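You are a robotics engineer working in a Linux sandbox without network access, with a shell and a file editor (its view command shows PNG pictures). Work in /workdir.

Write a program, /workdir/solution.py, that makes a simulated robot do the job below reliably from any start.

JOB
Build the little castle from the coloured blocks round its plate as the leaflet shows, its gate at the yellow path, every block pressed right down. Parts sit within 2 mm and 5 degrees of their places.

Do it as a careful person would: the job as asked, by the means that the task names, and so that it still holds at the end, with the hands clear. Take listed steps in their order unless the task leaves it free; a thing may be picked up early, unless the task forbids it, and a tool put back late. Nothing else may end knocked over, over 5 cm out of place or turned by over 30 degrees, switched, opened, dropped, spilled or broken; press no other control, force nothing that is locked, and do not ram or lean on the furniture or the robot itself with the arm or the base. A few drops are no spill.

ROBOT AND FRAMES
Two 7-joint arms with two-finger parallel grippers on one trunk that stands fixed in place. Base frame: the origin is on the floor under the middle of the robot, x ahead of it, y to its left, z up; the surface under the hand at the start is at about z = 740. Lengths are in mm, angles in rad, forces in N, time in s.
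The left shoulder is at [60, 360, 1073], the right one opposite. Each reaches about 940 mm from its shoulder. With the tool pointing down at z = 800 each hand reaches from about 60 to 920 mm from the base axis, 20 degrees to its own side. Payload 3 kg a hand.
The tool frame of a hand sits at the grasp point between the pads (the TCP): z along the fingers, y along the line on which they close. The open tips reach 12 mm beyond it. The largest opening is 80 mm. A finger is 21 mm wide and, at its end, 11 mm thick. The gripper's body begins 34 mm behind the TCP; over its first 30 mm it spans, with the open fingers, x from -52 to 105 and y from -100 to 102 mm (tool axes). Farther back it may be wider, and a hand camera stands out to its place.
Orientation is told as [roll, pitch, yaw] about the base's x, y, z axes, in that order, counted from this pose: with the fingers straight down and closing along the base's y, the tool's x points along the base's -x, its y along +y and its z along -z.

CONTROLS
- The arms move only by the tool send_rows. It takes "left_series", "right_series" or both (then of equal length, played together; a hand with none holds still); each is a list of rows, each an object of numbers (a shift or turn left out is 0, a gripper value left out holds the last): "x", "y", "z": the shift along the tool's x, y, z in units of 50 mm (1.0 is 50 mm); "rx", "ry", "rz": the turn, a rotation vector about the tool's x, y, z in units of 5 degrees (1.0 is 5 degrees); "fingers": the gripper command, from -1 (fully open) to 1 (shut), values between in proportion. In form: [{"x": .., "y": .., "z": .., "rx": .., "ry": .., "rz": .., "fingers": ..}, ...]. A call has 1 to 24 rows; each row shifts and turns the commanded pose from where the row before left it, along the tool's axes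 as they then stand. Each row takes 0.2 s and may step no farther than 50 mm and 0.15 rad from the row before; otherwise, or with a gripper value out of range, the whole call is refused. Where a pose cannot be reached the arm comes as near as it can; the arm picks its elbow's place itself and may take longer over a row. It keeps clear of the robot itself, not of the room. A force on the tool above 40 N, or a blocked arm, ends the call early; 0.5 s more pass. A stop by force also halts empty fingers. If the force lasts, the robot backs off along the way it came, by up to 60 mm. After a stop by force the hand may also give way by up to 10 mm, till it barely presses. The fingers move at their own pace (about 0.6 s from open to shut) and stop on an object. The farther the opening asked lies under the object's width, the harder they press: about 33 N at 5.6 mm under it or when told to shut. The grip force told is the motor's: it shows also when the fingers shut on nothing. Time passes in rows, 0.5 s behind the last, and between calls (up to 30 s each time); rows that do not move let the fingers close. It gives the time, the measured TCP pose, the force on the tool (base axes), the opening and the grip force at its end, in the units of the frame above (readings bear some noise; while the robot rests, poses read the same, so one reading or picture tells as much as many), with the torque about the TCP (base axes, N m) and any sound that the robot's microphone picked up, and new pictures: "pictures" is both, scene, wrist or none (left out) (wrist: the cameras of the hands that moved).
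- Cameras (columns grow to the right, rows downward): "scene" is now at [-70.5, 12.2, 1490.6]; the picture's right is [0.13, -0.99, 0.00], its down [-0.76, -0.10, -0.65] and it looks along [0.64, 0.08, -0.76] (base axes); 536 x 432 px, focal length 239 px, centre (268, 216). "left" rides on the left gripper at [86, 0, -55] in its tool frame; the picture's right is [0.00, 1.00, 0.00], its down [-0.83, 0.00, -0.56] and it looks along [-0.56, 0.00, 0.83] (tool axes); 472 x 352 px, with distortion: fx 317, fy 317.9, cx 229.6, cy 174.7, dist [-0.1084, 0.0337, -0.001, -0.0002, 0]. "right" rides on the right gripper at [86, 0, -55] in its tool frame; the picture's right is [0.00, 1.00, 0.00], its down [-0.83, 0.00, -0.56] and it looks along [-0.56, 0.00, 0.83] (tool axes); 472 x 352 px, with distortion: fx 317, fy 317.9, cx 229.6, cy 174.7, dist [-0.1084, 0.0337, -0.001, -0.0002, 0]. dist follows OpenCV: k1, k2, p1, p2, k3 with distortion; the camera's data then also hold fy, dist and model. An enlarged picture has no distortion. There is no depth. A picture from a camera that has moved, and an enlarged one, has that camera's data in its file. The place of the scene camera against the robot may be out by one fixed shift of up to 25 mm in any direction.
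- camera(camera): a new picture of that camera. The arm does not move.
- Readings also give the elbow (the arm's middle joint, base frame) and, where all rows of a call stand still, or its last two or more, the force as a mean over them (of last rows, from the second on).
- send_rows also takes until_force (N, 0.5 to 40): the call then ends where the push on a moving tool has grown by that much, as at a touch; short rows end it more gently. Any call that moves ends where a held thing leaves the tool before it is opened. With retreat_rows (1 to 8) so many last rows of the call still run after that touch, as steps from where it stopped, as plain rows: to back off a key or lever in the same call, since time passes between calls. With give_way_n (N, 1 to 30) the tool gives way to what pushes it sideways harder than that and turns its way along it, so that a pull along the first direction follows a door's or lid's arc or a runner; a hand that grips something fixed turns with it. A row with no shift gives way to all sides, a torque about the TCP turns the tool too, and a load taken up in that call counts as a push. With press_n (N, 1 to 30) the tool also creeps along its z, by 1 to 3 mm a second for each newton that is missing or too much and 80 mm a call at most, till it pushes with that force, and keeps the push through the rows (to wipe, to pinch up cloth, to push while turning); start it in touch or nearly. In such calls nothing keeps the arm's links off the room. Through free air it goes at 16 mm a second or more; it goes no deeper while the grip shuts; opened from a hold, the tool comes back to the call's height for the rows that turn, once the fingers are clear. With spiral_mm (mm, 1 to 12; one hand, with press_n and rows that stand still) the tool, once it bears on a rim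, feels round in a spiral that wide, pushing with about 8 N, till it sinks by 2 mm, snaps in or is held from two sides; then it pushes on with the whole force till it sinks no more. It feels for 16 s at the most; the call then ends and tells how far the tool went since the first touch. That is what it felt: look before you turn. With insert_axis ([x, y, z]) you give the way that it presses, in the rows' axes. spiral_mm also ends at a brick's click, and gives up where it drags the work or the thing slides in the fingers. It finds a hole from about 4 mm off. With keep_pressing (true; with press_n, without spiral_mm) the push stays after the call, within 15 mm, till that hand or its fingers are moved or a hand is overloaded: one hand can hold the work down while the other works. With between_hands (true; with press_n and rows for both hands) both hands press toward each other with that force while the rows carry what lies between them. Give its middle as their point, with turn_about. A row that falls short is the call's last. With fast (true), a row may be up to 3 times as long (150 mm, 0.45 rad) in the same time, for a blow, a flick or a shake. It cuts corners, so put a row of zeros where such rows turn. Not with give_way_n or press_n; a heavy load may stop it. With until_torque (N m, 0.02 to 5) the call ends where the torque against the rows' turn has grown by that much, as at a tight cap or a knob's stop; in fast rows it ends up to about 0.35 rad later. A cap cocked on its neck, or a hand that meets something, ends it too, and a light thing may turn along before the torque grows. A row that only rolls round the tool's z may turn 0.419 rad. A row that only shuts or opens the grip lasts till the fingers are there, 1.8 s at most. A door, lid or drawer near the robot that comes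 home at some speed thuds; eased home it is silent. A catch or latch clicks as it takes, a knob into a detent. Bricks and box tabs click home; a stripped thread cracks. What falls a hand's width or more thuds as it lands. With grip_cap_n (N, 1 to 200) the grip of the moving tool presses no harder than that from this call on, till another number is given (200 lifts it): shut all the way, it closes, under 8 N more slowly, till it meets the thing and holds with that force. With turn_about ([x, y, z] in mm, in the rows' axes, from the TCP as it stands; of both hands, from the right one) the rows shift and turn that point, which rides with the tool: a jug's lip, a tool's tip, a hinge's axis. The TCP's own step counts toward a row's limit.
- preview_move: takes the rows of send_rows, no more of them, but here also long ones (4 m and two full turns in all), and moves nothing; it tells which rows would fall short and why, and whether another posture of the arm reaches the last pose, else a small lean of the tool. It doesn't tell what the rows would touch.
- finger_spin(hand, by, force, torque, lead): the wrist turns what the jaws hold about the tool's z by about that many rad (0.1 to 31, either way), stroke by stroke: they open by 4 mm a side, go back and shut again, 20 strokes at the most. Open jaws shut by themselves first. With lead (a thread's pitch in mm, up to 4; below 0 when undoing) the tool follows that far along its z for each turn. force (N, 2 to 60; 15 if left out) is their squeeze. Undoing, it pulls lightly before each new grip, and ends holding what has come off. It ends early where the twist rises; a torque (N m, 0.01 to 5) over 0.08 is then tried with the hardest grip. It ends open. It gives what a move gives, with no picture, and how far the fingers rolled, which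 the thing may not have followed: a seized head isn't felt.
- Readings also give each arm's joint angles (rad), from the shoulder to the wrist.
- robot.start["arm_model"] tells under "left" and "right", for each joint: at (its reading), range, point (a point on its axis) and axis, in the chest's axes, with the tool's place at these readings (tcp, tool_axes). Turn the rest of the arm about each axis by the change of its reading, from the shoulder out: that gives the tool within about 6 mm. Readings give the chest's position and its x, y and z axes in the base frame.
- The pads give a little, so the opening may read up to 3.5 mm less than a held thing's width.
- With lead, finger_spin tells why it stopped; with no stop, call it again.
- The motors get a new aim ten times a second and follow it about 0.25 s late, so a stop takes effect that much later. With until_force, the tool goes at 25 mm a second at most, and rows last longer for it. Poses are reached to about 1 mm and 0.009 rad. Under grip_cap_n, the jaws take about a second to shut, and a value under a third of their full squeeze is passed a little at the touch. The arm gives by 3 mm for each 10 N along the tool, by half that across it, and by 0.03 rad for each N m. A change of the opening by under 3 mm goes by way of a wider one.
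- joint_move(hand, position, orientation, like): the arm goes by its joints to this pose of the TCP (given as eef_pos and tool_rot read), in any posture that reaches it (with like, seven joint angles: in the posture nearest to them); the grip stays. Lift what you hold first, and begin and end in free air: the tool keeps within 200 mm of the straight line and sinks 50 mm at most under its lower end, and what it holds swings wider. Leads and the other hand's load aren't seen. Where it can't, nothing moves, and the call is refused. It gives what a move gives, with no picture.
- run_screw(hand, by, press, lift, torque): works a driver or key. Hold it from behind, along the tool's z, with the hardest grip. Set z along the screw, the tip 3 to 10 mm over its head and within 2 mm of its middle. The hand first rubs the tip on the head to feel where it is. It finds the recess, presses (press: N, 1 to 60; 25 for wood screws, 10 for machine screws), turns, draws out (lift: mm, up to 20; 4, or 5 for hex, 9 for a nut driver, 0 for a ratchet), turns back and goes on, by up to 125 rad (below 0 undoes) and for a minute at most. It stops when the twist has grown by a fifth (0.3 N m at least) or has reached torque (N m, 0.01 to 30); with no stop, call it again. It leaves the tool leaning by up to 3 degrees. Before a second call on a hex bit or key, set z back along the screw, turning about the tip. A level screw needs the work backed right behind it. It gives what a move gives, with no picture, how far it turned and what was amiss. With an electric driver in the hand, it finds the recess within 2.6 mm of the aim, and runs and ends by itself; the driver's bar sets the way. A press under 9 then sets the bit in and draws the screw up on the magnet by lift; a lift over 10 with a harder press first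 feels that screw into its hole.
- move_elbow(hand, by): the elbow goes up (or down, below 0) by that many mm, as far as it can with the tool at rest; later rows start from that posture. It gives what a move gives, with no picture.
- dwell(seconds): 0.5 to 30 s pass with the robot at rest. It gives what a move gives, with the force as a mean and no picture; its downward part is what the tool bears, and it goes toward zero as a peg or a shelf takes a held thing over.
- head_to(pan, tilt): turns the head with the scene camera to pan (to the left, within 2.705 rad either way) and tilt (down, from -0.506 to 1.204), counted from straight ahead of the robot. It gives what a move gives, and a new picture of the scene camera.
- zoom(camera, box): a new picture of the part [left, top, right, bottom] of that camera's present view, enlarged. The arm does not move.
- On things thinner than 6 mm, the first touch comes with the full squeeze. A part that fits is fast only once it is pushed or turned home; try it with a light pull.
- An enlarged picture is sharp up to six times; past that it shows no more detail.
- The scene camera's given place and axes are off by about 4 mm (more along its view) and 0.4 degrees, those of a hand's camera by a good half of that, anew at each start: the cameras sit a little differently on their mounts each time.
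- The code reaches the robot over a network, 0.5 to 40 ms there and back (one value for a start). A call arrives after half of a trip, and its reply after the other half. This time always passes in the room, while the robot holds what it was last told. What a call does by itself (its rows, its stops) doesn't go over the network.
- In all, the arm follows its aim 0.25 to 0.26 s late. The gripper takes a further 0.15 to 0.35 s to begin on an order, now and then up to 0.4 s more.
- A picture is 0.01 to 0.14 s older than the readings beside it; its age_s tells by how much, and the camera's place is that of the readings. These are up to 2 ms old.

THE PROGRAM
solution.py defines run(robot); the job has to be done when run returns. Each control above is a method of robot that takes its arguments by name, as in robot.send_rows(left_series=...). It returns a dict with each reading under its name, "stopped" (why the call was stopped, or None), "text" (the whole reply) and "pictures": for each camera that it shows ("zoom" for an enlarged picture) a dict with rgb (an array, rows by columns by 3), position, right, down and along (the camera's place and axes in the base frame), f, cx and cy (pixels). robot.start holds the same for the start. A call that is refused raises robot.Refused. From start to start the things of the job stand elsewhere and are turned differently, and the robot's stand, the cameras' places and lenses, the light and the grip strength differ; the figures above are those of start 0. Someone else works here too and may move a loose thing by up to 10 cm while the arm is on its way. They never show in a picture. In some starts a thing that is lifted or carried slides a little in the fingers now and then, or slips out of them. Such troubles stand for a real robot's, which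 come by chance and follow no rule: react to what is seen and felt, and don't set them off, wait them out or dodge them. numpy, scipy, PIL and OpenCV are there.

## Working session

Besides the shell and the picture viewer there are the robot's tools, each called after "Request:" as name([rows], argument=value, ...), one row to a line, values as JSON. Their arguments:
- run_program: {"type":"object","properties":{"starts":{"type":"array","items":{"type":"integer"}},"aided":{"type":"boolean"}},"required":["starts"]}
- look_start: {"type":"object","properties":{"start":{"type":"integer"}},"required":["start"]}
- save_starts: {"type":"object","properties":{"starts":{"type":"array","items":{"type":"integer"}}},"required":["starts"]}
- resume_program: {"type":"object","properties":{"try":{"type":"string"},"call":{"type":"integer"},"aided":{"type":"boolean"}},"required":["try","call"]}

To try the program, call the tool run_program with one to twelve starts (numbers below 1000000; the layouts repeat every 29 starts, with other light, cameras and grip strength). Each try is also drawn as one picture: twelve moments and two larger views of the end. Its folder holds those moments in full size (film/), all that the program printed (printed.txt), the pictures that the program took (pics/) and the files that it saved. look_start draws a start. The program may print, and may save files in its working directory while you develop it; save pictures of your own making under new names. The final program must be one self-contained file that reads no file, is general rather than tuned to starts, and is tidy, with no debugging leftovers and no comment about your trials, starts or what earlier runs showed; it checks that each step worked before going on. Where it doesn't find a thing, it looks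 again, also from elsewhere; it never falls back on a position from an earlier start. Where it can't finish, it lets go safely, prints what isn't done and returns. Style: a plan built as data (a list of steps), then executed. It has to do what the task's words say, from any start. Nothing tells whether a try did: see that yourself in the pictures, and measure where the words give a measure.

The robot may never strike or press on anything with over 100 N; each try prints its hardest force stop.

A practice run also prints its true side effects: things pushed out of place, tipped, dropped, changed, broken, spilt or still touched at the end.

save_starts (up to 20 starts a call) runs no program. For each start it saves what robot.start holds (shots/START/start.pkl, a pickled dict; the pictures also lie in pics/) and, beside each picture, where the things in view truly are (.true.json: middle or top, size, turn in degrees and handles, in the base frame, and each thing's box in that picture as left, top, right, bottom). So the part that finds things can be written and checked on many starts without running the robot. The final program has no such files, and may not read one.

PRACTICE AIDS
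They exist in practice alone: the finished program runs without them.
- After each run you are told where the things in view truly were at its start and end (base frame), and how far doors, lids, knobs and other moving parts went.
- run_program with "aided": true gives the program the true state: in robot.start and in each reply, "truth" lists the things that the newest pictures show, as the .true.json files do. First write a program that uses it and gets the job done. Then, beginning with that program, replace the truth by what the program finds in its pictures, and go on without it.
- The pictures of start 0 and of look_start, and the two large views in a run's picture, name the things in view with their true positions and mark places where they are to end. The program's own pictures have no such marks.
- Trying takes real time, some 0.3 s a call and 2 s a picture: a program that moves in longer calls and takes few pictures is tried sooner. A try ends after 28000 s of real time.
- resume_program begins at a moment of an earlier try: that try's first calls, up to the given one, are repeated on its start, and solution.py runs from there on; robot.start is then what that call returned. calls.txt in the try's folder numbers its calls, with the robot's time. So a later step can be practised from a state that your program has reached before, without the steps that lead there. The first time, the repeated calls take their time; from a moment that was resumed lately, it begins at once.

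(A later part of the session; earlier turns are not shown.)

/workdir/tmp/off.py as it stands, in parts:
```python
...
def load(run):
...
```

Request:
run_program(starts=[640,641,642,643,644,645,646,647,648,649,650,651], aided=false)

```text
start 640: the program ran to its end; ended at 913 s after 475 calls; force stops 0; side effects: none; picture: runs/034_start640/film.png
truly, at the start (base frame, mm): three-stud castle block middle [685.0, 178.0, 769.0], turned -88.0 degrees; three-stud castle block middle [688.0, -521.0, 769.0], turned 110.0 degrees; three-stud castle block middle [530.0, -284.0, 769.0], turned -83.0 degrees; three-stud castle block middle [467.0, 355.0, 769.0], turned 1.0 degrees; two-stud castle block middle [371.0, -318.0, 769.0], turned -82.0 degrees; two-stud castle block middle [678.0, 33.0, 769.0], turned -108.0 degrees; one-stud castle block middle [425.0, 198.0, 769.0], turned -82.0 degrees; one-stud castle block middle [608.0, -199.0, 769.0], turned -131.0 degrees; two-stud castle block middle [622.0, 186.0, 769.0], turned -111.0 degrees; two-stud castle block middle [498.0, -452.0, 769.0], turned -28.0 degrees; four-stud castle block middle [679.0, -301.0, 769.0], turned -95.0 degrees; two-stud castle block middle [540.0, 152.0, 769.0], turned -56.0 degrees; two-stud castle block middle [650.0, -69.0, 769.0], turned -71.0 degrees; one-stud castle block middle [622.0, -286.0, 769.0], turned -96.0 degrees; one-stud castle block middle [544.0, 283.0, 769.0], turned -25.0 degrees; two-stud castle block middle [642.0, 305.0, 769.0], turned -113.0 degrees
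truly, at the end (base frame, mm): three-stud castle block middle [516.0, 56.0, 778.0], turned 0.0 degrees; three-stud castle block middle [516.0, -175.0, 778.0], turned -180.0 degrees; three-stud castle block middle [451.0, -142.0, 778.0], turned -90.0 degrees; three-stud castle block middle [451.0, 23.0, 778.0], turned -90.0 degrees; two-stud castle block middle [467.0, -175.0, 818.0], turned 0.0 degrees; two-stud castle block middle [451.0, -60.0, 898.0], turned -90.0 degrees; one-stud castle block middle [549.0, 56.0, 818.0], turned -90.0 degrees; one-stud castle block middle [549.0, -175.0, 818.0], turned -90.0 degrees; two-stud castle block middle [451.0, 6.0, 818.0], turned -90.0 degrees; two-stud castle block middle [451.0, -126.0, 818.0], turned -90.0 degrees; four-stud castle block middle [451.0, -60.0, 858.0], turned -90.0 degrees; two-stud castle block middle [451.0, -159.0, 858.0], turned -90.0 degrees; two-stud castle block middle [451.0, 39.0, 858.0], turned -90.0 degrees; one-stud castle block middle [451.0, -175.0, 898.0], turned -90.0 degrees; one-stud castle block middle [451.0, 56.0, 898.0], turned 0.0 degrees; two-stud castle block middle [467.0, 56.0, 818.0], turned -180.0 degrees

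start 641: the program ran to its end; ended at 1078 s after 558 calls; force stops 0; side effects: none; picture: runs/034_start641/film.png
truly, at the start (base frame, mm): three-stud castle block middle [724.0, 76.0, 769.0], turned -157.0 degrees; three-stud castle block middle [633.0, -613.0, 769.0], turned 36.0 degrees; three-stud castle block middle [514.0, -384.0, 769.0], turned -113.0 degrees; three-stud castle block middle [535.0, 256.0, 769.0], turned 37.0 degrees; two-stud castle block middle [438.0, -415.0, 769.0], turned -73.0 degrees; two-stud castle block middle [644.0, -58.0, 769.0], turned -88.0 degrees; one-stud castle block middle [487.0, 11.0, 769.0], turned -62.0 degrees; one-stud castle block middle [615.0, -200.0, 769.0], turned 74.0 degrees; two-stud castle block middle [584.0, 83.0, 769.0], turned -106.0 degrees; two-stud castle block middle [517.0, -487.0, 769.0], turned -58.0 degrees; four-stud castle block middle [663.0, -451.0, 769.0], turned -89.0 degrees; two-stud castle block middle [490.0, 88.0, 769.0], turned -109.0 degrees; two-stud castle block middle [681.0, -168.0, 769.0], turned -89.0 degrees; one-stud castle block middle [598.0, -352.0, 769.0], turned -102.0 degrees; one-stud castle block middle [371.0, 115.0, 769.0], turned -90.0 degrees; two-stud castle block middle [660.0, 192.0, 769.0], turned -116.0 degrees
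truly, at the end (base frame, mm): three-stud castle block middle [516.0, -275.0, 778.0], turned 0.0 degrees; three-stud castle block middle [516.0, -44.0, 778.0], turned 0.0 degrees; three-stud castle block middle [451.0, -242.0, 778.0], turned -90.0 degrees; three-stud castle block middle [451.0, -77.0, 778.0], turned 90.0 degrees; two-stud castle block middle [467.0, -275.0, 818.0], turned 0.0 degrees; two-stud castle block middle [451.0, -160.0, 898.0], turned 90.0 degrees; one-stud castle block middle [549.0, -275.0, 818.0], turned 0.0 degrees; one-stud castle block middle [549.0, -44.0, 818.0], turned 0.0 degrees; two-stud castle block middle [451.0, -94.0, 818.0], turned -90.0 degrees; two-stud castle block middle [451.0, -226.0, 818.0], turned -90.0 degrees; four-stud castle block middle [451.0, -160.0, 858.0], turned -90.0 degrees; two-stud castle block middle [451.0, -61.0, 858.0], turned -90.0 degrees; two-stud castle block middle [451.0, -259.0, 858.0], turned -90.0 degrees; one-stud castle block middle [451.0, -275.0, 898.0], turned 0.0 degrees; one-stud castle block middle [451.0, -44.0, 898.0], turned -90.0 degrees; two-stud castle block middle [467.0, -44.0, 818.0], turned -180.0 degrees
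Step 2, blue 3-stud block: the block, or something near it, is not where it was.

start 642: the program ran to its end; ended at 1249 s after 649 calls; force stops 0; side effects: none; picture: runs/034_start642/film.png
truly, at the start (base frame, mm): three-stud castle block middle [750.0, 212.0, 769.0], turned -105.0 degrees; three-stud castle block middle [703.0, -488.0, 769.0], turned -80.0 degrees; three-stud castle block middle [602.0, -302.0, 769.0], turned -97.0 degrees; three-stud castle block middle [552.0, 350.0, 769.0], turned 9.0 degrees; two-stud castle block middle [527.0, -279.0, 769.0], turned -88.0 degrees; two-stud castle block middle [829.0, 51.0, 769.0], turned -89.0 degrees; one-stud castle block middle [579.0, 123.0, 769.0], turned -93.0 degrees; one-stud castle block middle [729.0, -44.0, 769.0], turned -29.0 degrees; two-stud castle block middle [657.0, 147.0, 769.0], turned -98.0 degrees; two-stud castle block middle [620.0, -418.0, 769.0], turned -4.0 degrees; four-stud castle block middle [790.0, -247.0, 769.0], turned -88.0 degrees; two-stud castle block middle [726.0, 77.0, 769.0], turned -78.0 degrees; two-stud castle block middle [784.0, -119.0, 769.0], turned -78.0 degrees; one-stud castle block middle [691.0, -270.0, 769.0], turned -62.0 degrees; one-stud castle block middle [529.0, 227.0, 769.0], turned -108.0 degrees; two-stud castle block middle [708.0, 357.0, 769.0], turned -124.0 degrees
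truly, at the end (base frame, mm): three-stud castle block middle [617.0, -175.0, 778.0], turned 0.0 degrees; three-stud castle block middle [551.0, -142.0, 778.0], turned -90.0 degrees; three-stud castle block middle [550.0, 23.0, 778.0], turned -90.0 degrees; two-stud castle block middle [567.0, -175.0, 818.0], turned -180.0 degrees; two-stud castle block middle [551.0, -60.0, 898.0], turned 90.0 degrees; one-stud castle block middle [650.0, -175.0, 818.0], turned 0.0 degrees; two-stud castle block middle [551.0, 6.0, 818.0], turned -90.0 degrees; two-stud castle block middle [551.0, -126.0, 818.0], turned 90.0 degrees; four-stud castle block middle [551.0, -60.0, 858.0], turned -90.0 degrees; two-stud castle block middle [550.0, 39.0, 858.0], turned -90.0 degrees; two-stud castle block middle [551.0, -159.0, 858.0], turned -90.0 degrees; one-stud castle block middle [551.0, -175.0, 898.0], turned -90.0 degrees; one-stud castle block middle [550.0, 56.0, 898.0], turned -90.0 degrees; two-stud castle block middle [567.0, 56.0, 818.0], turned -180.0 degrees; one-stud castle block middle [550.0, 56.0, 938.0], turned -90.0 degrees
Step 5, green 2-stud block: stopped in row 14 (right hand): the held thing left the tool; the commanded pose is now the measured one.
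Step 5, green 2-stud block: stopped in row 3 (right hand): the held thing left the tool; the commanded pose is now the measured one.

start 643: the program ran to its end; ended at 1017 s after 549 calls; force stops 0; side effects: none; picture: runs/034_start643/film.png
truly, at the start (base frame, mm): three-stud castle block middle [587.0, 85.0, 769.0], turned -105.0 degrees; three-stud castle block middle [694.0, -545.0, 769.0], turned 138.0 degrees; three-stud castle block middle [463.0, -368.0, 769.0], turned -100.0 degrees; three-stud castle block middle [448.0, 228.0, 769.0], turned -11.0 degrees; two-stud castle block middle [377.0, -373.0, 769.0], turned -58.0 degrees; two-stud castle block middle [584.0, -53.0, 769.0], turned -87.0 degrees; one-stud castle block middle [358.0, 53.0, 769.0], turned -77.0 degrees; one-stud castle block middle [624.0, -277.0, 769.0], turned -99.0 degrees; two-stud castle block middle [506.0, 108.0, 769.0], turned -72.0 degrees; two-stud castle block middle [389.0, -505.0, 769.0], turned -62.0 degrees; four-stud castle block middle [610.0, -383.0, 769.0], turned -83.0 degrees; two-stud castle block middle [435.0, 92.0, 769.0], turned -83.0 degrees; two-stud castle block middle [582.0, -176.0, 769.0], turned -88.0 degrees; one-stud castle block middle [539.0, -327.0, 769.0], turned -79.0 degrees; one-stud castle block middle [348.0, 144.0, 769.0], turned -134.0 degrees; two-stud castle block middle [601.0, 191.0, 769.0], turned -128.0 degrees
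truly, at the end (base frame, mm): three-stud castle block middle [467.0, -275.0, 778.0], turned -180.0 degrees; three-stud castle block middle [401.0, -242.0, 778.0], turned -90.0 degrees; three-stud castle block middle [401.0, -77.0, 778.0], turned -90.0 degrees; two-stud castle block middle [417.0, -275.0, 818.0], turned 0.0 degrees; two-stud castle block middle [401.0, -160.0, 898.0], turned -90.0 degrees; one-stud castle block middle [500.0, -275.0, 818.0], turned -90.0 degrees; two-stud castle block middle [401.0, -94.0, 818.0], turned -90.0 degrees; two-stud castle block middle [401.0, -226.0, 818.0], turned -90.0 degrees; four-stud castle block middle [401.0, -160.0, 858.0], turned 90.0 degrees; two-stud castle block middle [401.0, -61.0, 858.0], turned -90.0 degrees; two-stud castle block middle [401.0, -259.0, 858.0], turned -90.0 degrees; one-stud castle block middle [401.0, -275.0, 898.0], turned -180.0 degrees; one-stud castle block middle [401.0, -44.0, 898.0], turned -90.0 degrees; two-stud castle block middle [417.0, -44.0, 818.0], turned -180.0 degrees; one-stud castle block middle [401.0, -44.0, 938.0], turned 0.0 degrees

start 644: the program ran to its end; ended at 1255 s after 641 calls; force stops 0; side effects: none; picture: runs/034_start644/film.png
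truly, at the start (base frame, mm): three-stud castle block middle [717.0, 242.0, 769.0], turned -95.0 degrees; three-stud castle block middle [715.0, -435.0, 769.0], turned 65.0 degrees; three-stud castle block middle [519.0, -235.0, 769.0], turned -103.0 degrees; three-stud castle block middle [474.0, 409.0, 769.0], turned -22.0 degrees; two-stud castle block middle [375.0, -212.0, 769.0], turned -80.0 degrees; two-stud castle block middle [667.0, 139.0, 769.0], turned -145.0 degrees; one-stud castle block middle [409.0, 190.0, 769.0], turned -70.0 degrees; one-stud castle block middle [680.0, -133.0, 769.0], turned 70.0 degrees; two-stud castle block middle [562.0, 235.0, 769.0], turned -98.0 degrees; two-stud castle block middle [607.0, -383.0, 769.0], turned -59.0 degrees; four-stud castle block middle [677.0, -250.0, 769.0], turned -67.0 degrees; two-stud castle block middle [497.0, 199.0, 769.0], turned -88.0 degrees; two-stud castle block middle [634.0, 47.0, 769.0], turned -101.0 degrees; one-stud castle block middle [591.0, -192.0, 769.0], turned -105.0 degrees; one-stud castle block middle [416.0, 295.0, 769.0], turned -123.0 degrees; two-stud castle block middle [597.0, 344.0, 769.0], turned -107.0 degrees
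truly, at the end (base frame, mm): three-stud castle block middle [516.0, -125.0, 778.0], turned -180.0 degrees; three-stud castle block middle [451.0, -92.0, 778.0], turned -90.0 degrees; three-stud castle block middle [451.0, 73.0, 778.0], turned -90.0 degrees; two-stud castle block middle [467.0, -125.0, 818.0], turned 0.0 degrees; two-stud castle block middle [451.0, -10.0, 898.0], turned -90.0 degrees; one-stud castle block middle [549.0, 106.0, 818.0], turned 0.0 degrees; one-stud castle block middle [549.0, -125.0, 818.0], turned 0.0 degrees; two-stud castle block middle [451.0, 56.0, 818.0], turned -90.0 degrees; two-stud castle block middle [451.0, -76.0, 818.0], turned -90.0 degrees; four-stud castle block middle [451.0, -10.0, 858.0], turned -90.0 degrees; two-stud castle block middle [451.0, 89.0, 858.0], turned -90.0 degrees; two-stud castle block middle [451.0, -109.0, 858.0], turned -90.0 degrees; one-stud castle block middle [451.0, -125.0, 898.0], turned 180.0 degrees; one-stud castle block middle [451.0, 106.0, 898.0], turned -90.0 degrees; two-stud castle block middle [467.0, 106.0, 818.0], turned -180.0 degrees; one-stud castle block middle [451.0, 106.0, 938.0], turned -90.0 degrees
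Step 8, yellow 1-stud block: stopped in row 3 (left hand): the held thing left the tool; the commanded pose is now the measured one.
Step 8, yellow 2-stud block: stopped in row 8 (left hand): the held thing left the tool; the commanded pose is now the measured one.

start 645: the program ran to its end; ended at 1100 s after 560 calls; force stops 0; side effects: none; picture: runs/034_start645/film.png
truly, at the start (base frame, mm): three-stud castle block middle [672.0, 96.0, 769.0], turned -92.0 degrees; three-stud castle block middle [683.0, -525.0, 769.0], turned 98.0 degrees; three-stud castle block middle [510.0, -382.0, 769.0], turned -95.0 degrees; three-stud castle block middle [551.0, 242.0, 769.0], turned -22.0 degrees; two-stud castle block middle [431.0, -372.0, 769.0], turned -53.0 degrees; two-stud castle block middle [623.0, -65.0, 769.0], turned -91.0 degrees; one-stud castle block middle [428.0, 47.0, 769.0], turned -80.0 degrees; one-stud castle block middle [621.0, -134.0, 769.0], turned 4.0 degrees; two-stud castle block middle [595.0, 34.0, 769.0], turned -80.0 degrees; two-stud castle block middle [443.0, -493.0, 769.0], turned 0.0 degrees; four-stud castle block middle [681.0, -335.0, 769.0], turned -70.0 degrees; two-stud castle block middle [529.0, 80.0, 769.0], turned -81.0 degrees; two-stud castle block middle [689.0, -132.0, 769.0], turned -68.0 degrees; one-stud castle block middle [602.0, -267.0, 769.0], turned -99.0 degrees; one-stud castle block middle [423.0, 120.0, 769.0], turned 85.0 degrees; two-stud castle block middle [668.0, 213.0, 769.0], turned -98.0 degrees
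truly, at the end (base frame, mm): three-stud castle block middle [517.0, -44.0, 778.0], turned -180.0 degrees; three-stud castle block middle [517.0, -275.0, 778.0], turned -180.0 degrees; three-stud castle block middle [451.0, -242.0, 778.0], turned -90.0 degrees; three-stud castle block middle [451.0, -77.0, 778.0], turned -90.0 degrees; two-stud castle block middle [467.0, -275.0, 818.0], turned -180.0 degrees; two-stud castle block middle [451.0, -160.0, 898.0], turned -90.0 degrees; one-stud castle block middle [550.0, -44.0, 818.0], turned 0.0 degrees; one-stud castle block middle [550.0, -275.0, 818.0], turned -90.0 degrees; two-stud castle block middle [451.0, -94.0, 818.0], turned -90.0 degrees; two-stud castle block middle [451.0, -226.0, 818.0], turned 90.0 degrees; four-stud castle block middle [451.0, -160.0, 858.0], turned -90.0 degrees; two-stud castle block middle [451.0, -61.0, 858.0], turned -90.0 degrees; two-stud castle block middle [451.0, -259.0, 858.0], turned -90.0 degrees; one-stud castle block middle [451.0, -275.0, 898.0], turned 0.0 degrees; one-stud castle block middle [451.0, -44.0, 898.0], turned 90.0 degrees; two-stud castle block middle [467.0, -44.0, 818.0], turned -180.0 degrees
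Step 3, red 3-stud block: the block, or something near it, is not where it was.

start 646: the program ran to its end; ended at 1682 s after 913 calls; force stops 0; side effects: castle block on the floor; picture: runs/034_start646/film.png
truly, at the start (base frame, mm): three-stud castle block middle [663.0, 111.0, 769.0], turned -74.0 degrees; three-stud castle block middle [563.0, -650.0, 769.0], turned -42.0 degrees; three-stud castle block middle [515.0, -391.0, 769.0], turned -87.0 degrees; three-stud castle block middle [530.0, 204.0, 769.0], turned 0.0 degrees; two-stud castle block middle [407.0, -345.0, 769.0], turned -110.0 degrees; two-stud castle block middle [693.0, -76.0, 769.0], turned -99.0 degrees; one-stud castle block middle [500.0, 90.0, 769.0], turned -57.0 degrees; one-stud castle block middle [623.0, -166.0, 769.0], turned -82.0 degrees; two-stud castle block middle [575.0, 53.0, 769.0], turned -75.0 degrees; two-stud castle block middle [465.0, -531.0, 769.0], turned -32.0 degrees; four-stud castle block middle [678.0, -437.0, 769.0], turned -75.0 degrees; two-stud castle block middle [375.0, -12.0, 769.0], turned -96.0 degrees; two-stud castle block middle [605.0, -259.0, 769.0], turned -101.0 degrees; one-stud castle block middle [702.0, -290.0, 769.0], turned -87.0 degrees; one-stud castle block middle [451.0, 31.0, 769.0], turned -113.0 degrees; two-stud castle block middle [651.0, 269.0, 769.0], turned -111.0 degrees
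truly, at the end (base frame, mm): three-stud castle block middle [517.0, -44.0, 778.0], turned 0.0 degrees; three-stud castle block middle [517.0, -275.0, 778.0], turned 0.0 degrees; three-stud castle block middle [451.0, -242.0, 778.0], turned -90.0 degrees; three-stud castle block middle [451.0, -77.0, 778.0], turned -90.0 degrees; two-stud castle block middle [467.0, -275.0, 818.0], turned -180.0 degrees; two-stud castle block middle [693.0, -76.0, 769.0], turned -99.0 degrees; one-stud castle block middle [550.0, -44.0, 818.0], turned 0.0 degrees; one-stud castle block middle [550.0, -275.0, 818.0], turned -90.0 degrees; two-stud castle block middle [451.0, -94.0, 818.0], turned -90.0 degrees; two-stud castle block middle [451.0, -226.0, 818.0], turned 90.0 degrees; four-stud castle block middle [451.0, -160.0, 858.0], turned -90.0 degrees; two-stud castle block middle [585.0, 123.0, 16.0], turned -57.0 degrees; two-stud castle block middle [451.0, -61.0, 858.0], turned 90.0 degrees; one-stud castle block middle [702.0, -290.0, 769.0], turned -87.0 degrees; one-stud castle block middle [635.0, -19.0, 769.0], turned -59.0 degrees; two-stud castle block middle [467.0, -44.0, 818.0], turned -180.0 degrees
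Step 2, blue 3-stud block: stopped in row 13 (right hand): the held thing left the tool; the commanded pose is now the measured one.
Step 7, blue 2-stud block: no such block is to be seen.
Step 7, blue 2-stud block: no such block is to be seen.
Step 7, blue 2-stud block: no such block is to be seen.
Step 7, blue 2-stud block: no such block is to be seen.
Step 7, blue 2-stud block: no such block is to be seen.
Step 7, blue 2-stud block: no such block is to be seen.
Step 7, blue 2-stud block: no such block is to be seen.
Step 7, blue 2-stud block: no such block is to be seen.
Step 7, blue 2-stud block: no such block is to be seen.
Step 7, blue 2-stud block: no such block is to be seen.
Not done: step 7, blue 2-stud block.
Not done: step 8, yellow 1-stud block.
Not done: step 8, yellow 2-stud block.
Not done: step 8, yellow 1-stud block.
Not done: step 9, red 1-stud block.

start 647: the program ran to its end; ended at 938 s after 500 calls; force stops 0; side effects: none; picture: runs/034_start647/film.png
truly, at the start (base frame, mm): three-stud castle block middle [710.0, 162.0, 769.0], turned -52.0 degrees; three-stud castle block middle [553.0, -588.0, 769.0], turned -62.0 degrees; three-stud castle block middle [581.0, -336.0, 769.0], turned -79.0 degrees; three-stud castle block middle [510.0, 309.0, 769.0], turned -33.0 degrees; two-stud castle block middle [436.0, -307.0, 769.0], turned -88.0 degrees; two-stud castle block middle [794.0, -64.0, 769.0], turned -99.0 degrees; one-stud castle block middle [494.0, 69.0, 769.0], turned -55.0 degrees; one-stud castle block middle [811.0, -202.0, 769.0], turned -158.0 degrees; two-stud castle block middle [713.0, 49.0, 769.0], turned -116.0 degrees; two-stud castle block middle [565.0, -446.0, 769.0], turned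 -50.0 degrees; four-stud castle block middle [728.0, -302.0, 769.0], turned -94.0 degrees; two-stud castle block middle [573.0, 95.0, 769.0], turned -77.0 degrees; two-stud castle block middle [733.0, -181.0, 769.0], turned -106.0 degrees; one-stud castle block middle [520.0, -304.0, 769.0], turned -91.0 degrees; one-stud castle block middle [437.0, 142.0, 769.0], turned 135.0 degrees; two-stud castle block middle [824.0, 249.0, 769.0], turned -77.0 degrees
truly, at the end (base frame, mm): three-stud castle block middle [566.0, 6.0, 778.0], turned 0.0 degrees; three-stud castle block middle [567.0, -225.0, 778.0], turned 0.0 degrees; three-stud castle block middle [501.0, -192.0, 778.0], turned -90.0 degrees; three-stud castle block middle [501.0, -27.0, 778.0], turned -90.0 degrees; two-stud castle block middle [517.0, -225.0, 818.0], turned -180.0 degrees; two-stud castle block middle [501.0, -110.0, 898.0], turned -90.0 degrees; one-stud castle block middle [599.0, 6.0, 818.0], turned 0.0 degrees; one-stud castle block middle [600.0, -225.0, 818.0], turned -180.0 degrees; two-stud castle block middle [501.0, -44.0, 818.0], turned -90.0 degrees; two-stud castle block middle [501.0, -176.0, 818.0], turned -90.0 degrees; four-stud castle block middle [501.0, -110.0, 858.0], turned -90.0 degrees; two-stud castle block middle [501.0, -11.0, 858.0], turned -90.0 degrees; two-stud castle block middle [501.0, -209.0, 858.0], turned -90.0 degrees; one-stud castle block middle [501.0, -225.0, 898.0], turned -180.0 degrees; one-stud castle block middle [501.0, 6.0, 898.0], turned -180.0 degrees; two-stud castle block middle [517.0, 6.0, 818.0], turned 0.0 degrees

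start 648: the program ran to its end; ended at 1004 s after 527 calls; force stops 0; side effects: none; picture: runs/034_start648/film.png
truly, at the start (base frame, mm): three-stud castle block middle [704.0, 37.0, 769.0], turned -84.0 degrees; three-stud castle block middle [697.0, -568.0, 769.0], turned 99.0 degrees; three-stud castle block middle [629.0, -322.0, 769.0], turned -89.0 degrees; three-stud castle block middle [579.0, 294.0, 769.0], turned 8.0 degrees; two-stud castle block middle [495.0, -277.0, 769.0], turned -27.0 degrees; two-stud castle block middle [806.0, 82.0, 769.0], turned 179.0 degrees; one-stud castle block middle [562.0, 74.0, 769.0], turned -46.0 degrees; one-stud castle block middle [822.0, -275.0, 769.0], turned 85.0 degrees; two-stud castle block middle [679.0, 186.0, 769.0], turned -95.0 degrees; two-stud castle block middle [531.0, -405.0, 769.0], turned 8.0 degrees; four-stud castle block middle [760.0, -246.0, 769.0], turned -80.0 degrees; two-stud castle block middle [603.0, 150.0, 769.0], turned -84.0 degrees; two-stud castle block middle [794.0, -86.0, 769.0], turned -112.0 degrees; one-stud castle block middle [691.0, -287.0, 769.0], turned -98.0 degrees; one-stud castle block middle [499.0, 222.0, 769.0], turned 20.0 degrees; two-stud castle block middle [724.0, 318.0, 769.0], turned -73.0 degrees
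truly, at the end (base frame, mm): three-stud castle block middle [617.0, -225.0, 778.0], turned -180.0 degrees; three-stud castle block middle [551.0, -192.0, 778.0], turned -90.0 degrees; three-stud castle block middle [551.0, -27.0, 778.0], turned -90.0 degrees; two-stud castle block middle [567.0, -225.0, 818.0], turned 0.0 degrees; two-stud castle block middle [551.0, -110.0, 898.0], turned 90.0 degrees; one-stud castle block middle [650.0, -225.0, 818.0], turned 90.0 degrees; two-stud castle block middle [551.0, -44.0, 818.0], turned -90.0 degrees; two-stud castle block middle [551.0, -176.0, 818.0], turned 90.0 degrees; four-stud castle block middle [551.0, -110.0, 858.0], turned 90.0 degrees; two-stud castle block middle [551.0, -11.0, 858.0], turned -90.0 degrees; two-stud castle block middle [551.0, -209.0, 858.0], turned -90.0 degrees; one-stud castle block middle [551.0, -225.0, 898.0], turned -90.0 degrees; one-stud castle block middle [551.0, 6.0, 898.0], turned 0.0 degrees; two-stud castle block middle [567.0, 6.0, 818.0], turned 0.0 degrees; one-stud castle block middle [551.0, 6.0, 938.0], turned -90.0 degrees

start 649: the program ran to its end; ended at 1220 s after 627 calls; force stops 0; side effects: none; picture: runs/034_start649/film.png
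truly, at the start (base frame, mm): three-stud castle block middle [732.0, 173.0, 769.0], turned -79.0 degrees; three-stud castle block middle [715.0, -502.0, 769.0], turned 78.0 degrees; three-stud castle block middle [748.0, -179.0, 769.0], turned -114.0 degrees; three-stud castle block middle [676.0, 351.0, 769.0], turned 21.0 degrees; two-stud castle block middle [558.0, -316.0, 769.0], turned -70.0 degrees; two-stud castle block middle [845.0, -37.0, 769.0], turned -107.0 degrees; one-stud castle block middle [532.0, 154.0, 769.0], turned -72.0 degrees; one-stud castle block middle [820.0, -112.0, 769.0], turned 23.0 degrees; two-stud castle block middle [652.0, 222.0, 769.0], turned 90.0 degrees; two-stud castle block middle [596.0, -453.0, 769.0], turned -42.0 degrees; four-stud castle block middle [807.0, -313.0, 769.0], turned -117.0 degrees; two-stud castle block middle [602.0, 132.0, 769.0], turned -65.0 degrees; two-stud castle block middle [750.0, -32.0, 769.0], turned -58.0 degrees; one-stud castle block middle [602.0, -240.0, 769.0], turned -114.0 degrees; one-stud castle block middle [528.0, 309.0, 769.0], turned -113.0 degrees; two-stud castle block middle [911.0, 257.0, 769.0], turned -132.0 degrees
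truly, at the end (base frame, mm): three-stud castle block middle [616.0, -175.0, 778.0], turned 0.0 degrees; three-stud castle block middle [551.0, -142.0, 778.0], turned -90.0 degrees; three-stud castle block middle [551.0, 23.0, 778.0], turned 90.0 degrees; two-stud castle block middle [567.0, 55.0, 818.0], turned 0.0 degrees; two-stud castle block middle [567.0, -175.0, 818.0], turned 180.0 degrees; one-stud castle block middle [649.0, -175.0, 818.0], turned 0.0 degrees; two-stud castle block middle [551.0, 6.0, 818.0], turned 90.0 degrees; two-stud castle block middle [551.0, -126.0, 818.0], turned -90.0 degrees; four-stud castle block middle [551.0, -60.0, 858.0], turned -90.0 degrees; two-stud castle block middle [550.0, 39.0, 858.0], turned -90.0 degrees; two-stud castle block middle [551.0, -159.0, 858.0], turned -90.0 degrees; one-stud castle block middle [550.0, -175.0, 898.0], turned -90.0 degrees; one-stud castle block middle [550.0, 55.0, 898.0], turned -90.0 degrees; two-stud castle block middle [551.0, -60.0, 898.0], turned 90.0 degrees; one-stud castle block middle [550.0, 55.0, 938.0], turned -90.0 degrees
Step 8, yellow 2-stud block: stopped in row 4 (left hand): the held thing left the tool; the commanded pose is now the measured one.

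start 650: the program ran to its end; ended at 1127 s after 592 calls; force stops 0; side effects: none; picture: runs/034_start650/film.png
truly, at the start (base frame, mm): three-stud castle block middle [728.0, 214.0, 769.0], turned -85.0 degrees; three-stud castle block middle [779.0, -473.0, 769.0], turned -116.0 degrees; three-stud castle block middle [623.0, -268.0, 769.0], turned -104.0 degrees; three-stud castle block middle [623.0, 357.0, 769.0], turned 13.0 degrees; two-stud castle block middle [519.0, -328.0, 769.0], turned -39.0 degrees; two-stud castle block middle [699.0, 88.0, 769.0], turned -89.0 degrees; one-stud castle block middle [516.0, 207.0, 769.0], turned -66.0 degrees; one-stud castle block middle [773.0, -101.0, 769.0], turned -70.0 degrees; two-stud castle block middle [753.0, 93.0, 769.0], turned -100.0 degrees; two-stud castle block middle [569.0, -431.0, 769.0], turned -23.0 degrees; four-stud castle block middle [836.0, -264.0, 769.0], turned -70.0 degrees; two-stud castle block middle [585.0, 217.0, 769.0], turned -80.0 degrees; two-stud castle block middle [708.0, -57.0, 769.0], turned -71.0 degrees; one-stud castle block middle [690.0, -274.0, 769.0], turned -95.0 degrees; one-stud castle block middle [659.0, 287.0, 769.0], turned 5.0 degrees; two-stud castle block middle [859.0, 231.0, 769.0], turned 20.0 degrees
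truly, at the end (base frame, mm): three-stud castle block middle [617.0, -175.0, 778.0], turned -180.0 degrees; three-stud castle block middle [551.0, -142.0, 778.0], turned -90.0 degrees; three-stud castle block middle [550.0, 23.0, 778.0], turned 90.0 degrees; two-stud castle block middle [567.0, -175.0, 818.0], turned 0.0 degrees; two-stud castle block middle [567.0, 56.0, 818.0], turned -180.0 degrees; one-stud castle block middle [650.0, -175.0, 818.0], turned -90.0 degrees; two-stud castle block middle [551.0, 6.0, 818.0], turned 90.0 degrees; two-stud castle block middle [551.0, -126.0, 818.0], turned 90.0 degrees; four-stud castle block middle [551.0, -60.0, 858.0], turned -90.0 degrees; two-stud castle block middle [550.0, 39.0, 858.0], turned -90.0 degrees; two-stud castle block middle [551.0, -159.0, 858.0], turned -90.0 degrees; one-stud castle block middle [551.0, -175.0, 898.0], turned -90.0 degrees; one-stud castle block middle [550.0, 56.0, 898.0], turned 0.0 degrees; two-stud castle block middle [551.0, -60.0, 898.0], turned -90.0 degrees; one-stud castle block middle [550.0, 56.0, 938.0], turned -90.0 degrees
Step 4, yellow 2-stud block: stopped in row 4 (left hand): the held thing left the tool; the commanded pose is now the measured one.
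Step 4, yellow 2-stud block: the block, or something near it, is not where it was.

start 651: the program ran to its end; ended at 1160 s after 614 calls; force stops 0; side effects: none; picture: runs/034_start651/film.png
truly, at the start (base frame, mm): three-stud castle block middle [725.0, 129.0, 769.0], turned -98.0 degrees; three-stud castle block middle [658.0, -490.0, 769.0], turned -170.0 degrees; three-stud castle block middle [521.0, -322.0, 769.0], turned -96.0 degrees; three-stud castle block middle [561.0, 308.0, 769.0], turned 5.0 degrees; two-stud castle block middle [371.0, -343.0, 769.0], turned -76.0 degrees; two-stud castle block middle [649.0, 82.0, 769.0], turned -142.0 degrees; one-stud castle block middle [415.0, 116.0, 769.0], turned -69.0 degrees; one-stud castle block middle [624.0, -152.0, 769.0], turned 35.0 degrees; two-stud castle block middle [617.0, 174.0, 769.0], turned -115.0 degrees; two-stud castle block middle [484.0, -473.0, 769.0], turned -27.0 degrees; four-stud castle block middle [718.0, -322.0, 769.0], turned -52.0 degrees; two-stud castle block middle [493.0, 157.0, 769.0], turned -71.0 degrees; two-stud castle block middle [623.0, -48.0, 769.0], turned -76.0 degrees; one-stud castle block middle [712.0, -215.0, 769.0], turned -121.0 degrees; one-stud castle block middle [374.0, 225.0, 769.0], turned 103.0 degrees; two-stud castle block middle [701.0, 275.0, 769.0], turned -119.0 degrees
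truly, at the end (base frame, mm): three-stud castle block middle [517.0, -225.0, 778.0], turned -180.0 degrees; three-stud castle block middle [451.0, -192.0, 778.0], turned -90.0 degrees; three-stud castle block middle [451.0, -27.0, 778.0], turned -90.0 degrees; two-stud castle block middle [467.0, -225.0, 818.0], turned 0.0 degrees; two-stud castle block middle [451.0, -110.0, 898.0], turned -90.0 degrees; one-stud castle block middle [550.0, -225.0, 818.0], turned 0.0 degrees; two-stud castle block middle [451.0, -44.0, 818.0], turned -90.0 degrees; two-stud castle block middle [451.0, -176.0, 818.0], turned 90.0 degrees; four-stud castle block middle [451.0, -110.0, 858.0], turned -90.0 degrees; two-stud castle block middle [451.0, -11.0, 858.0], turned -90.0 degrees; two-stud castle block middle [451.0, -209.0, 858.0], turned -90.0 degrees; one-stud castle block middle [451.0, -225.0, 898.0], turned -90.0 degrees; one-stud castle block middle [451.0, 6.0, 898.0], turned 90.0 degrees; two-stud castle block middle [467.0, 6.0, 818.0], turned -180.0 degrees; one-stud castle block middle [451.0, 6.0, 938.0], turned -90.0 degrees
Step 4, yellow 2-stud block: stopped in row 3 (left hand): the held thing left the tool; the commanded pose is now the measured one.
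Step 4, yellow 2-stud block: stopped in row 8 (left hand): the held thing left the tool; the commanded pose is now the measured one.
Step 5, green 2-stud block: the fingers did not close on the block.
```

```bash
cd /workdir; ls runs/034_start646 runs/034_start646/film; ls runs/034_start646/pics | grep png | wc -l; head -120 runs/034_start646/calls.txt | cut -c1-220
```

```text
runs/034_start646:
calls.txt
film
film.png
pics
printed.txt
solution.py

runs/034_start646/film:
00_0s.png
01_32s.png
02_88s.png
03_155s.png
04_259s.png
05_385s.png
06_599s.png
07_825s.png
08_1017s.png
09_1188s.png
10_1476s.png
11_1682s.png
279
1 3.1 s send_rows
2 4.3 s joint_move
3 7.3 s send_rows
4 8.4 s joint_move
5 9.6 s head_to
6 15.7 s send_rows
7 15.7 s camera
8 21.3 s send_rows
9 26.4 s send_rows
10 27.7 s move_elbow
11 27.7 s camera
12 32.2 s send_rows
13 32.2 s camera
14 37.0 s send_rows
15 37.0 s camera
16 42.5 s send_rows
17 47.1 s send_rows
18 48.2 s joint_move
19 51.5 s send_rows
20 51.5 s camera
21 56.0 s send_rows
22 56.0 s camera
23 61.5 s send_rows
24 63.4 s send_rows
25 63.4 s camera
26 68.3 s send_rows
27 68.3 s camera
28 74.6 s send_rows
29 78.3 s send_rows
30 79.4 s joint_move
31 82.5 s send_rows
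32 82.5 s camera
33 84.6 s send_rows
34 84.6 s camera
35 88.3 s send_rows
36 92.6 s send_rows
37 92.6 s camera
38 94.4 s send_rows
39 94.4 s camera
40 97.1 s send_rows
41 97.1 s camera
42 99.2 s send_rows
43 99.2 s camera
44 101.6 s send_rows
45 101.6 s camera
46 103.7 s send_rows
47 103.7 s camera
48 128.8 s preview_move
49 134.2 s send_rows
50 137.8 s send_rows
51 137.8 s camera
52 138.8 s send_rows
53 141.3 s send_rows
54 143.1 s send_rows
55 144.4 s send_rows
56 145.6 s send_rows
57 150.9 s send_rows
58 152.2 s send_rows
59 153.1 s send_rows
60 153.1 s camera
61 154.5 s send_rows
62 158.6 s send_rows
63 159.7 s send_rows
64 161.1 s send_rows
65 171.7 s preview_move
66 176.8 s send_rows
67 176.8 s camera
68 177.9 s send_rows
69 180.4 s send_rows
70 181.5 s send_rows
71 182.8 s send_rows
72 184.0 s send_rows
73 187.0 s send_rows
74 188.3 s send_rows
75 192.4 s send_rows
76 195.4 s send_rows
77 195.4 s camera
78 197.5 s send_rows
79 197.5 s camera
80 201.2 s send_rows
81 205.5 s send_rows
82 205.5 s camera
83 207.3 s send_rows
84 207.3 s camera
85 210.0 s send_rows
86 210.0 s camera
87 212.1 s send_rows
88 212.1 s camera
89 214.5 s send_rows
90 214.6 s camera
91 216.6 s send_rows
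92 216.6 s camera
93 233.0 s send_rows
94 235.1 s send_rows
95 235.1 s camera
96 237.6 s send_rows
97 237.6 s camera
98 239.2 s send_rows
99 239.2 s camera
100 242.9 s send_rows
101 242.9 s camera
102 245.4 s send_rows
103 245.4 s camera
104 247.5 s send_rows
105 247.5 s camera
106 251.8 s send_rows
107 255.0 s send_rows
108 255.0 s camera
109 257.5 s send_rows
110 257.5 s camera
111 259.1 s send_rows
112 259.1 s camera
113 262.6 s send_rows
114 262.6 s camera
115 265.1 s send_rows
116 265.1 s camera
117 266.8 s send_rows
118 266.8 s camera
119 270.5 s send_rows
120 270.6 s camera
```

View /workdir/runs/034_start646/film.png

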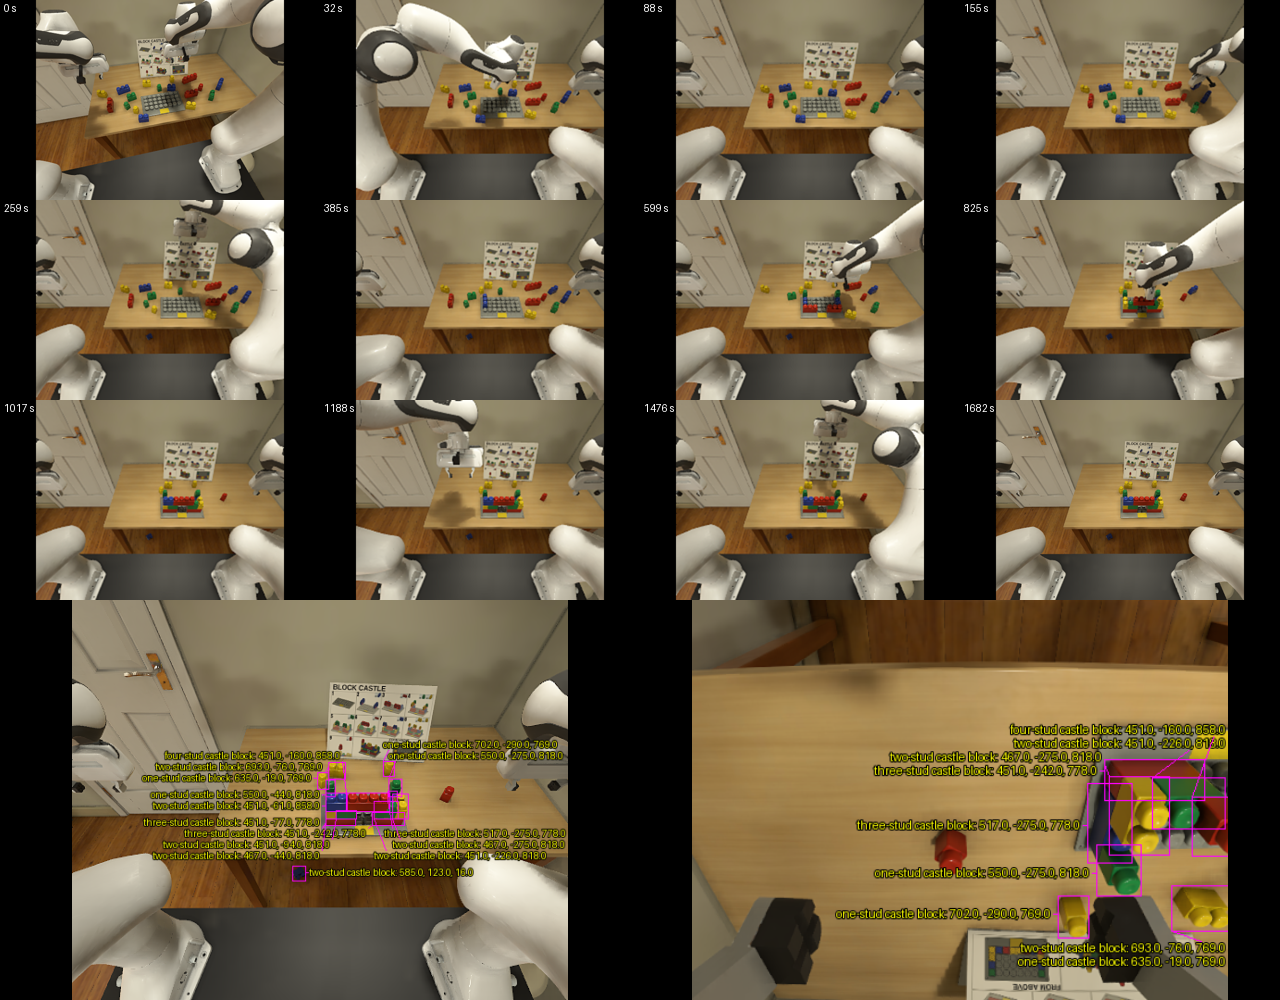

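```bash
cd /workdir; cat src/dev.py; cat src/dropper.py; ls runs/034_start646/pics | head -70 | tr '\n' ' '
```

```text
# ======== DEV HARNESS ========
import pickle, time, traceback, sys
np.set_printoptions(precision=2, suppress=True, linewidth=200)
LOG = []
import builtins
TXT = []
def print(*a, **k):
    line = " ".join(map(str, a)); TXT.append(line)
    if line.startswith(("DONE", "Traceback", "The", "SUMMARY")): builtins.print(line)

class Recorder:
    def __init__(self, robot):
        self._r = robot; self.start = robot.start; self.Refused = robot.Refused; self.n = 0; self.seen = []; self.truth = robot.start.get("truth"); self.last = robot.start
        LOG.append(("start", {}, robot.start))
    def __getattr__(self, name):
        f = getattr(self._r, name)
        def call(**kw):
            self.n += 1
            try:
                r = f(**kw)
            except self.Refused as e:
                print("   #%d %s REFUSED %s" % (self.n, name, e)); LOG.append((name, kw, str(e))); raise
            LOG.append((name, kw, r))
            if r.get("truth"): self.truth = r["truth"]; self.seen += [t for t in r["truth"] if t not in self.seen]
            if name == "joint_move": print("   #%d joint_move %s -> %s %s" % (self.n, kw["hand"], r[kw["hand"] + "_joint angles"], r["stopped"]))
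            if name == "move_elbow": print("   #%d move_elbow %s %s -> %s %s" % (self.n, kw["hand"], self.last[kw["hand"] + "_joint angles"], r[kw["hand"] + "_joint angles"], r["stopped"]))
            if name == "preview_move" and "fall short" in r["text"]: print("   #%d preview: %s" % (self.n, r["text"][:400]))
            if name == "send_rows":
                self.last = r
                h = "left" if "left_series" in kw else "right"
                odd = r["stopped"] or "out of reach" in r["text"] or "sound" in r["text"].lower() or "heard" in r["text"].lower()
                opts = {k: v for k, v in kw.items() if not k.endswith("_series")}
                if odd or opts or VERBOSE:
                    print("   #%d t=%.1f %s %d rows %s -> %s %s F=%s gap %.1f elbow z %.0f | %s" % (self.n, r["t"], h, len(kw[h + "_series"]), opts or "", np.array(r[h + "_eef_pos"]), np.round(r[h + "_tool_rot"], 3).tolist(), np.array(r[h + "_force"]), r[h + "_finger_gap"], r[h + "_elbow"][2], (r["stopped"] or "").replace("the force on the tool changed by as much as was asked; the commanded pose now lies on the row's line, as far along as the tool got", "touch")))
                    extra = [l for l in r["text"].split("\n") if not l.startswith(("t:", "left_", "right_", "chest", "head"))]
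                    extra = [l for l in extra if "joints allow" not in l and l != r["stopped"]]
                    if odd and extra: print("      text:", " / ".join(extra)[:400])
            return r
        return call
VERBOSE = False
REC = None

def bs(b):
    return "%s%d c=%s yaw %.1f%s" % (COLOURS[b.colour], b.studs, b.centre().round(1), np.degrees(heading(b.pose)), "" if b.pose[2, 2] > 0.999 else " tilt %.0f z=%s" % (np.degrees(np.arccos(b.pose[2, 2])), b.pose[:3, 2]))

def vs_truth(b):
    t = REC.truth
    if not t: return ""
    things = t["things"] if isinstance(t, dict) else t
    things = [x for x in things if "centre" in x]
    if not things: return ""
    x = min(things, key=lambda x: np.linalg.norm(np.array(x["centre"]) - b.centre()))
    per = 90 if b.studs == 1 else 180
    return " | truth %s d=%s dyaw %.1f tilt %s" % (x["name"][:5], (b.centre() - x["centre"]).round(1), (np.degrees(heading(b.pose)) - x.get("yaw", 0) + per / 2) % per - per / 2, x.get("tilt"))

def hook(owner, name, after=None, before=None):
    g = globals()
    f = g[name] if owner is None else getattr(owner, name)
    def w(*a, **k):
        t0 = time.process_time()
        if before: before(*a, **k)
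        try:
            r = f(*a, **k)
        except Mishap as e:
            print("  !! #%d %s: %s" % (REC.n, name, e))
            if name == "confirm": print("      why:", np.round(_old["m"], 3))
            raise
        if after: after(r, time.process_time() - t0, *a, **k)
        return r
    if owner is None: g[name] = w
    else: setattr(owner, name, w)

def _cal(r, dt, albums, plate):
    print("calibrate %.1fs views %s plate %s yaw %.2f (rough %s %.1f)" % (dt, [len(a) for a in albums], r[0][:3, 3], np.degrees(heading(r[0])), plate[:3, 3], np.degrees(heading(plate))))
    for m in r[1]:
        d = inverse(NOMINAL_MOUNT) @ m; print("   mount", d[:3, 3], np.degrees(turn_vector(d[:3, :3])))
hook(None, "calibrate", _cal)
def _sur(r, dt, site):
    print("#%d survey %.1fs: %d loose, leaflet %s yaw %.1f" % (REC.n, dt, len(site.loose), site.leaflet[:3, 3], np.degrees(heading(site.leaflet))))
    for b in site.loose:
        if not site.built or not b.standing(): print("     ", bs(b))
def _sur2(r, dt, site):
    _sur(r, dt, site)
    for t in REC.seen:
        if "stud" in t["name"] and not any(np.linalg.norm(b.centre() - t["centre"]) < 4 and b.pose[2, 2] > 0.99 for b in site.loose + site.built): print("      TRUE ODD", t)
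hook(Site, "survey", _sur2, lambda site: REC.seen.clear())
_old = {}
hook(None, "match", lambda r, *a: _old.update(m=r))
hook(None, "unexplained", lambda r, *a: _old.update(u=r))
hook(Site, "confirm", lambda r, dt, site, b, p: print("  #%d confirm %s moved %s%s" % (REC.n, bs(b), (b.centre() - _old["c"]).round(1), " fill %.2f spill %.2f" % _old["m"][1:3] + vs_truth(b))), lambda site, b, p: _old.update(c=b.centre()))
def ms(m):
    return "%s %s grasp %s lean %.0f/%.0f open %.0f -> %s" % (m.arm.name, bs(m.block), m.grasp[:3, 3], np.degrees(lean_of(m.block.pose @ m.grasp)), np.degrees(lean_of(m.goal @ m.grasp)), m.opening, bs(m.block.at(m.goal)))
hook(None, "seating_move", lambda m, dt, *a: print(" #%d move %.1fs FINAL %s" % (REC.n, dt, m and ms(m))))
hook(None, "relay", lambda m, dt, site, b, *a: print(" #%d RELAY%s %.1fs %s" % (REC.n, " blocker" if a else "", dt, ms(m) if m else "None " + bs(b))))
hook(None, "blockers", lambda r, dt, site, b: print(" #%d blockers %.1fs %s" % (REC.n, dt, [bs(b) for b in r[:4]])))
hook(None, "way_out", lambda r, dt, site, b: print(" #%d DRAG %.1fs %s %s" % (REC.n, dt, bs(b), r and (r[0], r[1].name, round(lean_of(r[2]), 2)))))
hook(Arm, "escape", None, lambda arm: print(" #%d ESCAPE %s %s" % (REC.n, arm.name, arm.joints)))
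def _ml(r, dt, arm):
    d = arm.load.pose @ inverse(_old["l"])
    print("  #%d load %s shift %s pitch %.1f%s" % (REC.n, r, d[:3, 3], np.degrees(turn_vector(d[:3, :3])[1]), vs_truth(arm.load.at(arm.tool @ arm.load.pose))))
hook(None, "measure_load", _ml, lambda arm: _old.update(l=arm.load.pose))
hook(None, "fill", None, lambda site, slot: print("== #%d t=%.0f" % (REC.n, REC.last["t"]), slot))
_feels = []
hook(Arm, "feel", lambda r, dt, arm, *a: _feels.append(arm.tool[2, 3]))
hook(None, "tamp", lambda r, dt, site: print("  #%d tamp %s" % (REC.n, np.round(np.array(_feels) - site.built[-1].pose[2, 3] - HEIGHT - FINGER_REACH, 1))), lambda site: _feels.clear())
for _n in ("pick", "press_on", "put_down"): hook(None, _n)
hook(Site, "doubtful", lambda r, dt, *a: r and print("   doubtful:", [bs(b) for b in r]))
hook(None, "spot_stray", lambda r, dt, g, c, *a: print("   #%d spot %s %.1fs %s" % (REC.n, COLOURS[c], dt, r)))
hook(None, "fit_stray", lambda r, dt, c, sizes, pt, pics, *a: print("   #%d stray %.1fs %d views %s" % (REC.n, dt, len(pics), r and bs(r) + vs_truth(r))))
def _lg(arm, *a):
    if arm.load is not None: print("  #%d release %s" % (REC.n, bs(arm.load.at(arm.tool @ arm.load.pose))))
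hook(None, "let_go", None, _lg)

_run = run
def run(robot):
    global REC
    REC = Recorder(robot)
    t0 = time.time()
    try:
        _run(REC)
    except Exception:
        print(traceback.format_exc())
    print("SUMMARY mishaps %d, not done %d" % (sum(l.startswith("Step") for l in TXT), sum(l.startswith("Not") for l in TXT)))
    print("DONE calls %d sim %.0f s real %.0f s cpu %.0f s" % (REC.n, REC.last["t"], time.time() - t0, time.process_time()))
    if type(robot).__name__ != "Offline":
        open("dev.txt", "w").write("\n".join(TXT) + "\n")
        def strip(r):
            return r if isinstance(r, str) else {**r, "pictures": {k: {a: b for a, b in v.items() if a != "rgb"} for k, v in (r.get("pictures") or {}).items()}}
        pickle.dump([(n, kw, strip(r)) for n, kw, r in LOG], open("log.pkl", "wb"))

_press_on = press_on
_drops = {"n": 0, "done": set()}
def press_on(site, arm, seat):
    rng = _drops.setdefault("rng", np.random.default_rng(int(abs(REC.start["left_eef_pos"][0] * 1000 + REC.start["right_eef_pos"][1] * 77))))
    k = len(site.built)
    if k not in _drops["done"] and rng.random() < DROP_P:
        _drops["done"].add(k)
        tool = seat.pose @ inverse(arm.load.pose)
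        top = max([b.pose[2, 3] + HEIGHT for b in site.built] + [800])
        for _ in range(20):
            at = transform(site.plate, (rng.uniform(-60, 130), rng.uniform(-190, 190), 0))
            goal = frame((at[0], at[1], top + 60 + rng.uniform(0, 30)), tool[:3, :3])
            if arm.reaches(goal): break
        site.travel(arm, goal)
        way = (tool[:3, 3] - goal[:3, 3]) * (1, 1, 0)
        print("  #%d DROP %s%d at %s (plate %s)" % (REC.n, COLOURS[seat.colour], seat.studs, goal[:3, 3], transform(inverse(site.plate), goal[:3, 3])))
        arm.send([frame(way / np.linalg.norm(way) * d) @ goal for d in (15, 35, 55, 70)], OPEN)
        arm.load = None
        raise Mishap("dropped")
    _drops["done"].add(k)
    return _press_on(site, arm, seat)
DROP_P = 0.25

000_left.json 000_left.png 000_right.json 000_right.png 000_scene.json 000_scene.png 006_scene.json 006_scene.png 009_right.json 009_right.png 015_left.json 015_left.png 018_left.json 018_left.png 020_left.json 020_left.png 027_right.json 027_right.png 030_right.json 030_right.png 034_right.json 034_right.png 037_right.json 037_right.png 044_left.json 044_left.png 046_left.json 046_left.png 050_right.json 050_right.png 053_right.json 053_right.png 055_right.json 055_right.png 057_right.json 057_right.png 060_right.json 060_right.png 062_right.json 062_right.png 068_right.json 068_right.png 078_right.json 078_right.png 087_right.json 087_right.png 099_left.json 099_left.png 101_left.json 101_left.png 105_right.json 105_right.png 107_right.json 107_right.png 109_right.json 109_right.png 111_right.json 111_right.png 113_right.json 113_right.png 116_right.json 116_right.png 120_left.json 120_left.png 122_left.json 122_left.png 124_left.json 124_left.png 126_left.json 126_left.png 
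```

```bash
cd /workdir; cat > tmp/mos.py <<'E'
import sys, json, glob
from PIL import Image, ImageDraw
run=sys.argv[1]; lo,hi=int(sys.argv[2]),int(sys.argv[3])
fs=[f for f in sorted(glob.glob(f'/workdir/runs/{run}/pics/*.png'),key=lambda f:int(f.split('/')[-1].split('_')[0])) if lo<=int(f.split('/')[-1].split('_')[0])<=hi]
cols=4; W,H=400,300
out=Image.new('RGB',(cols*W,-(-len(fs)//cols)*H))
for k,f in enumerate(fs):
    im=Image.open(f).convert('RGB').resize((W,H)); d=json.load(open(f[:-3]+'json'))
    ImageDraw.Draw(im).text((4,4),f.split('/')[-1]+' '+str([round(x) for x in d['position']]),fill=(255,255,255))
    out.paste(im,(k%cols*W,k//cols*H))
out.save('/workdir/tmp/m.png')
E
python3 tmp/mos.py 034_start646 44 111
```

```text
(no output)
```

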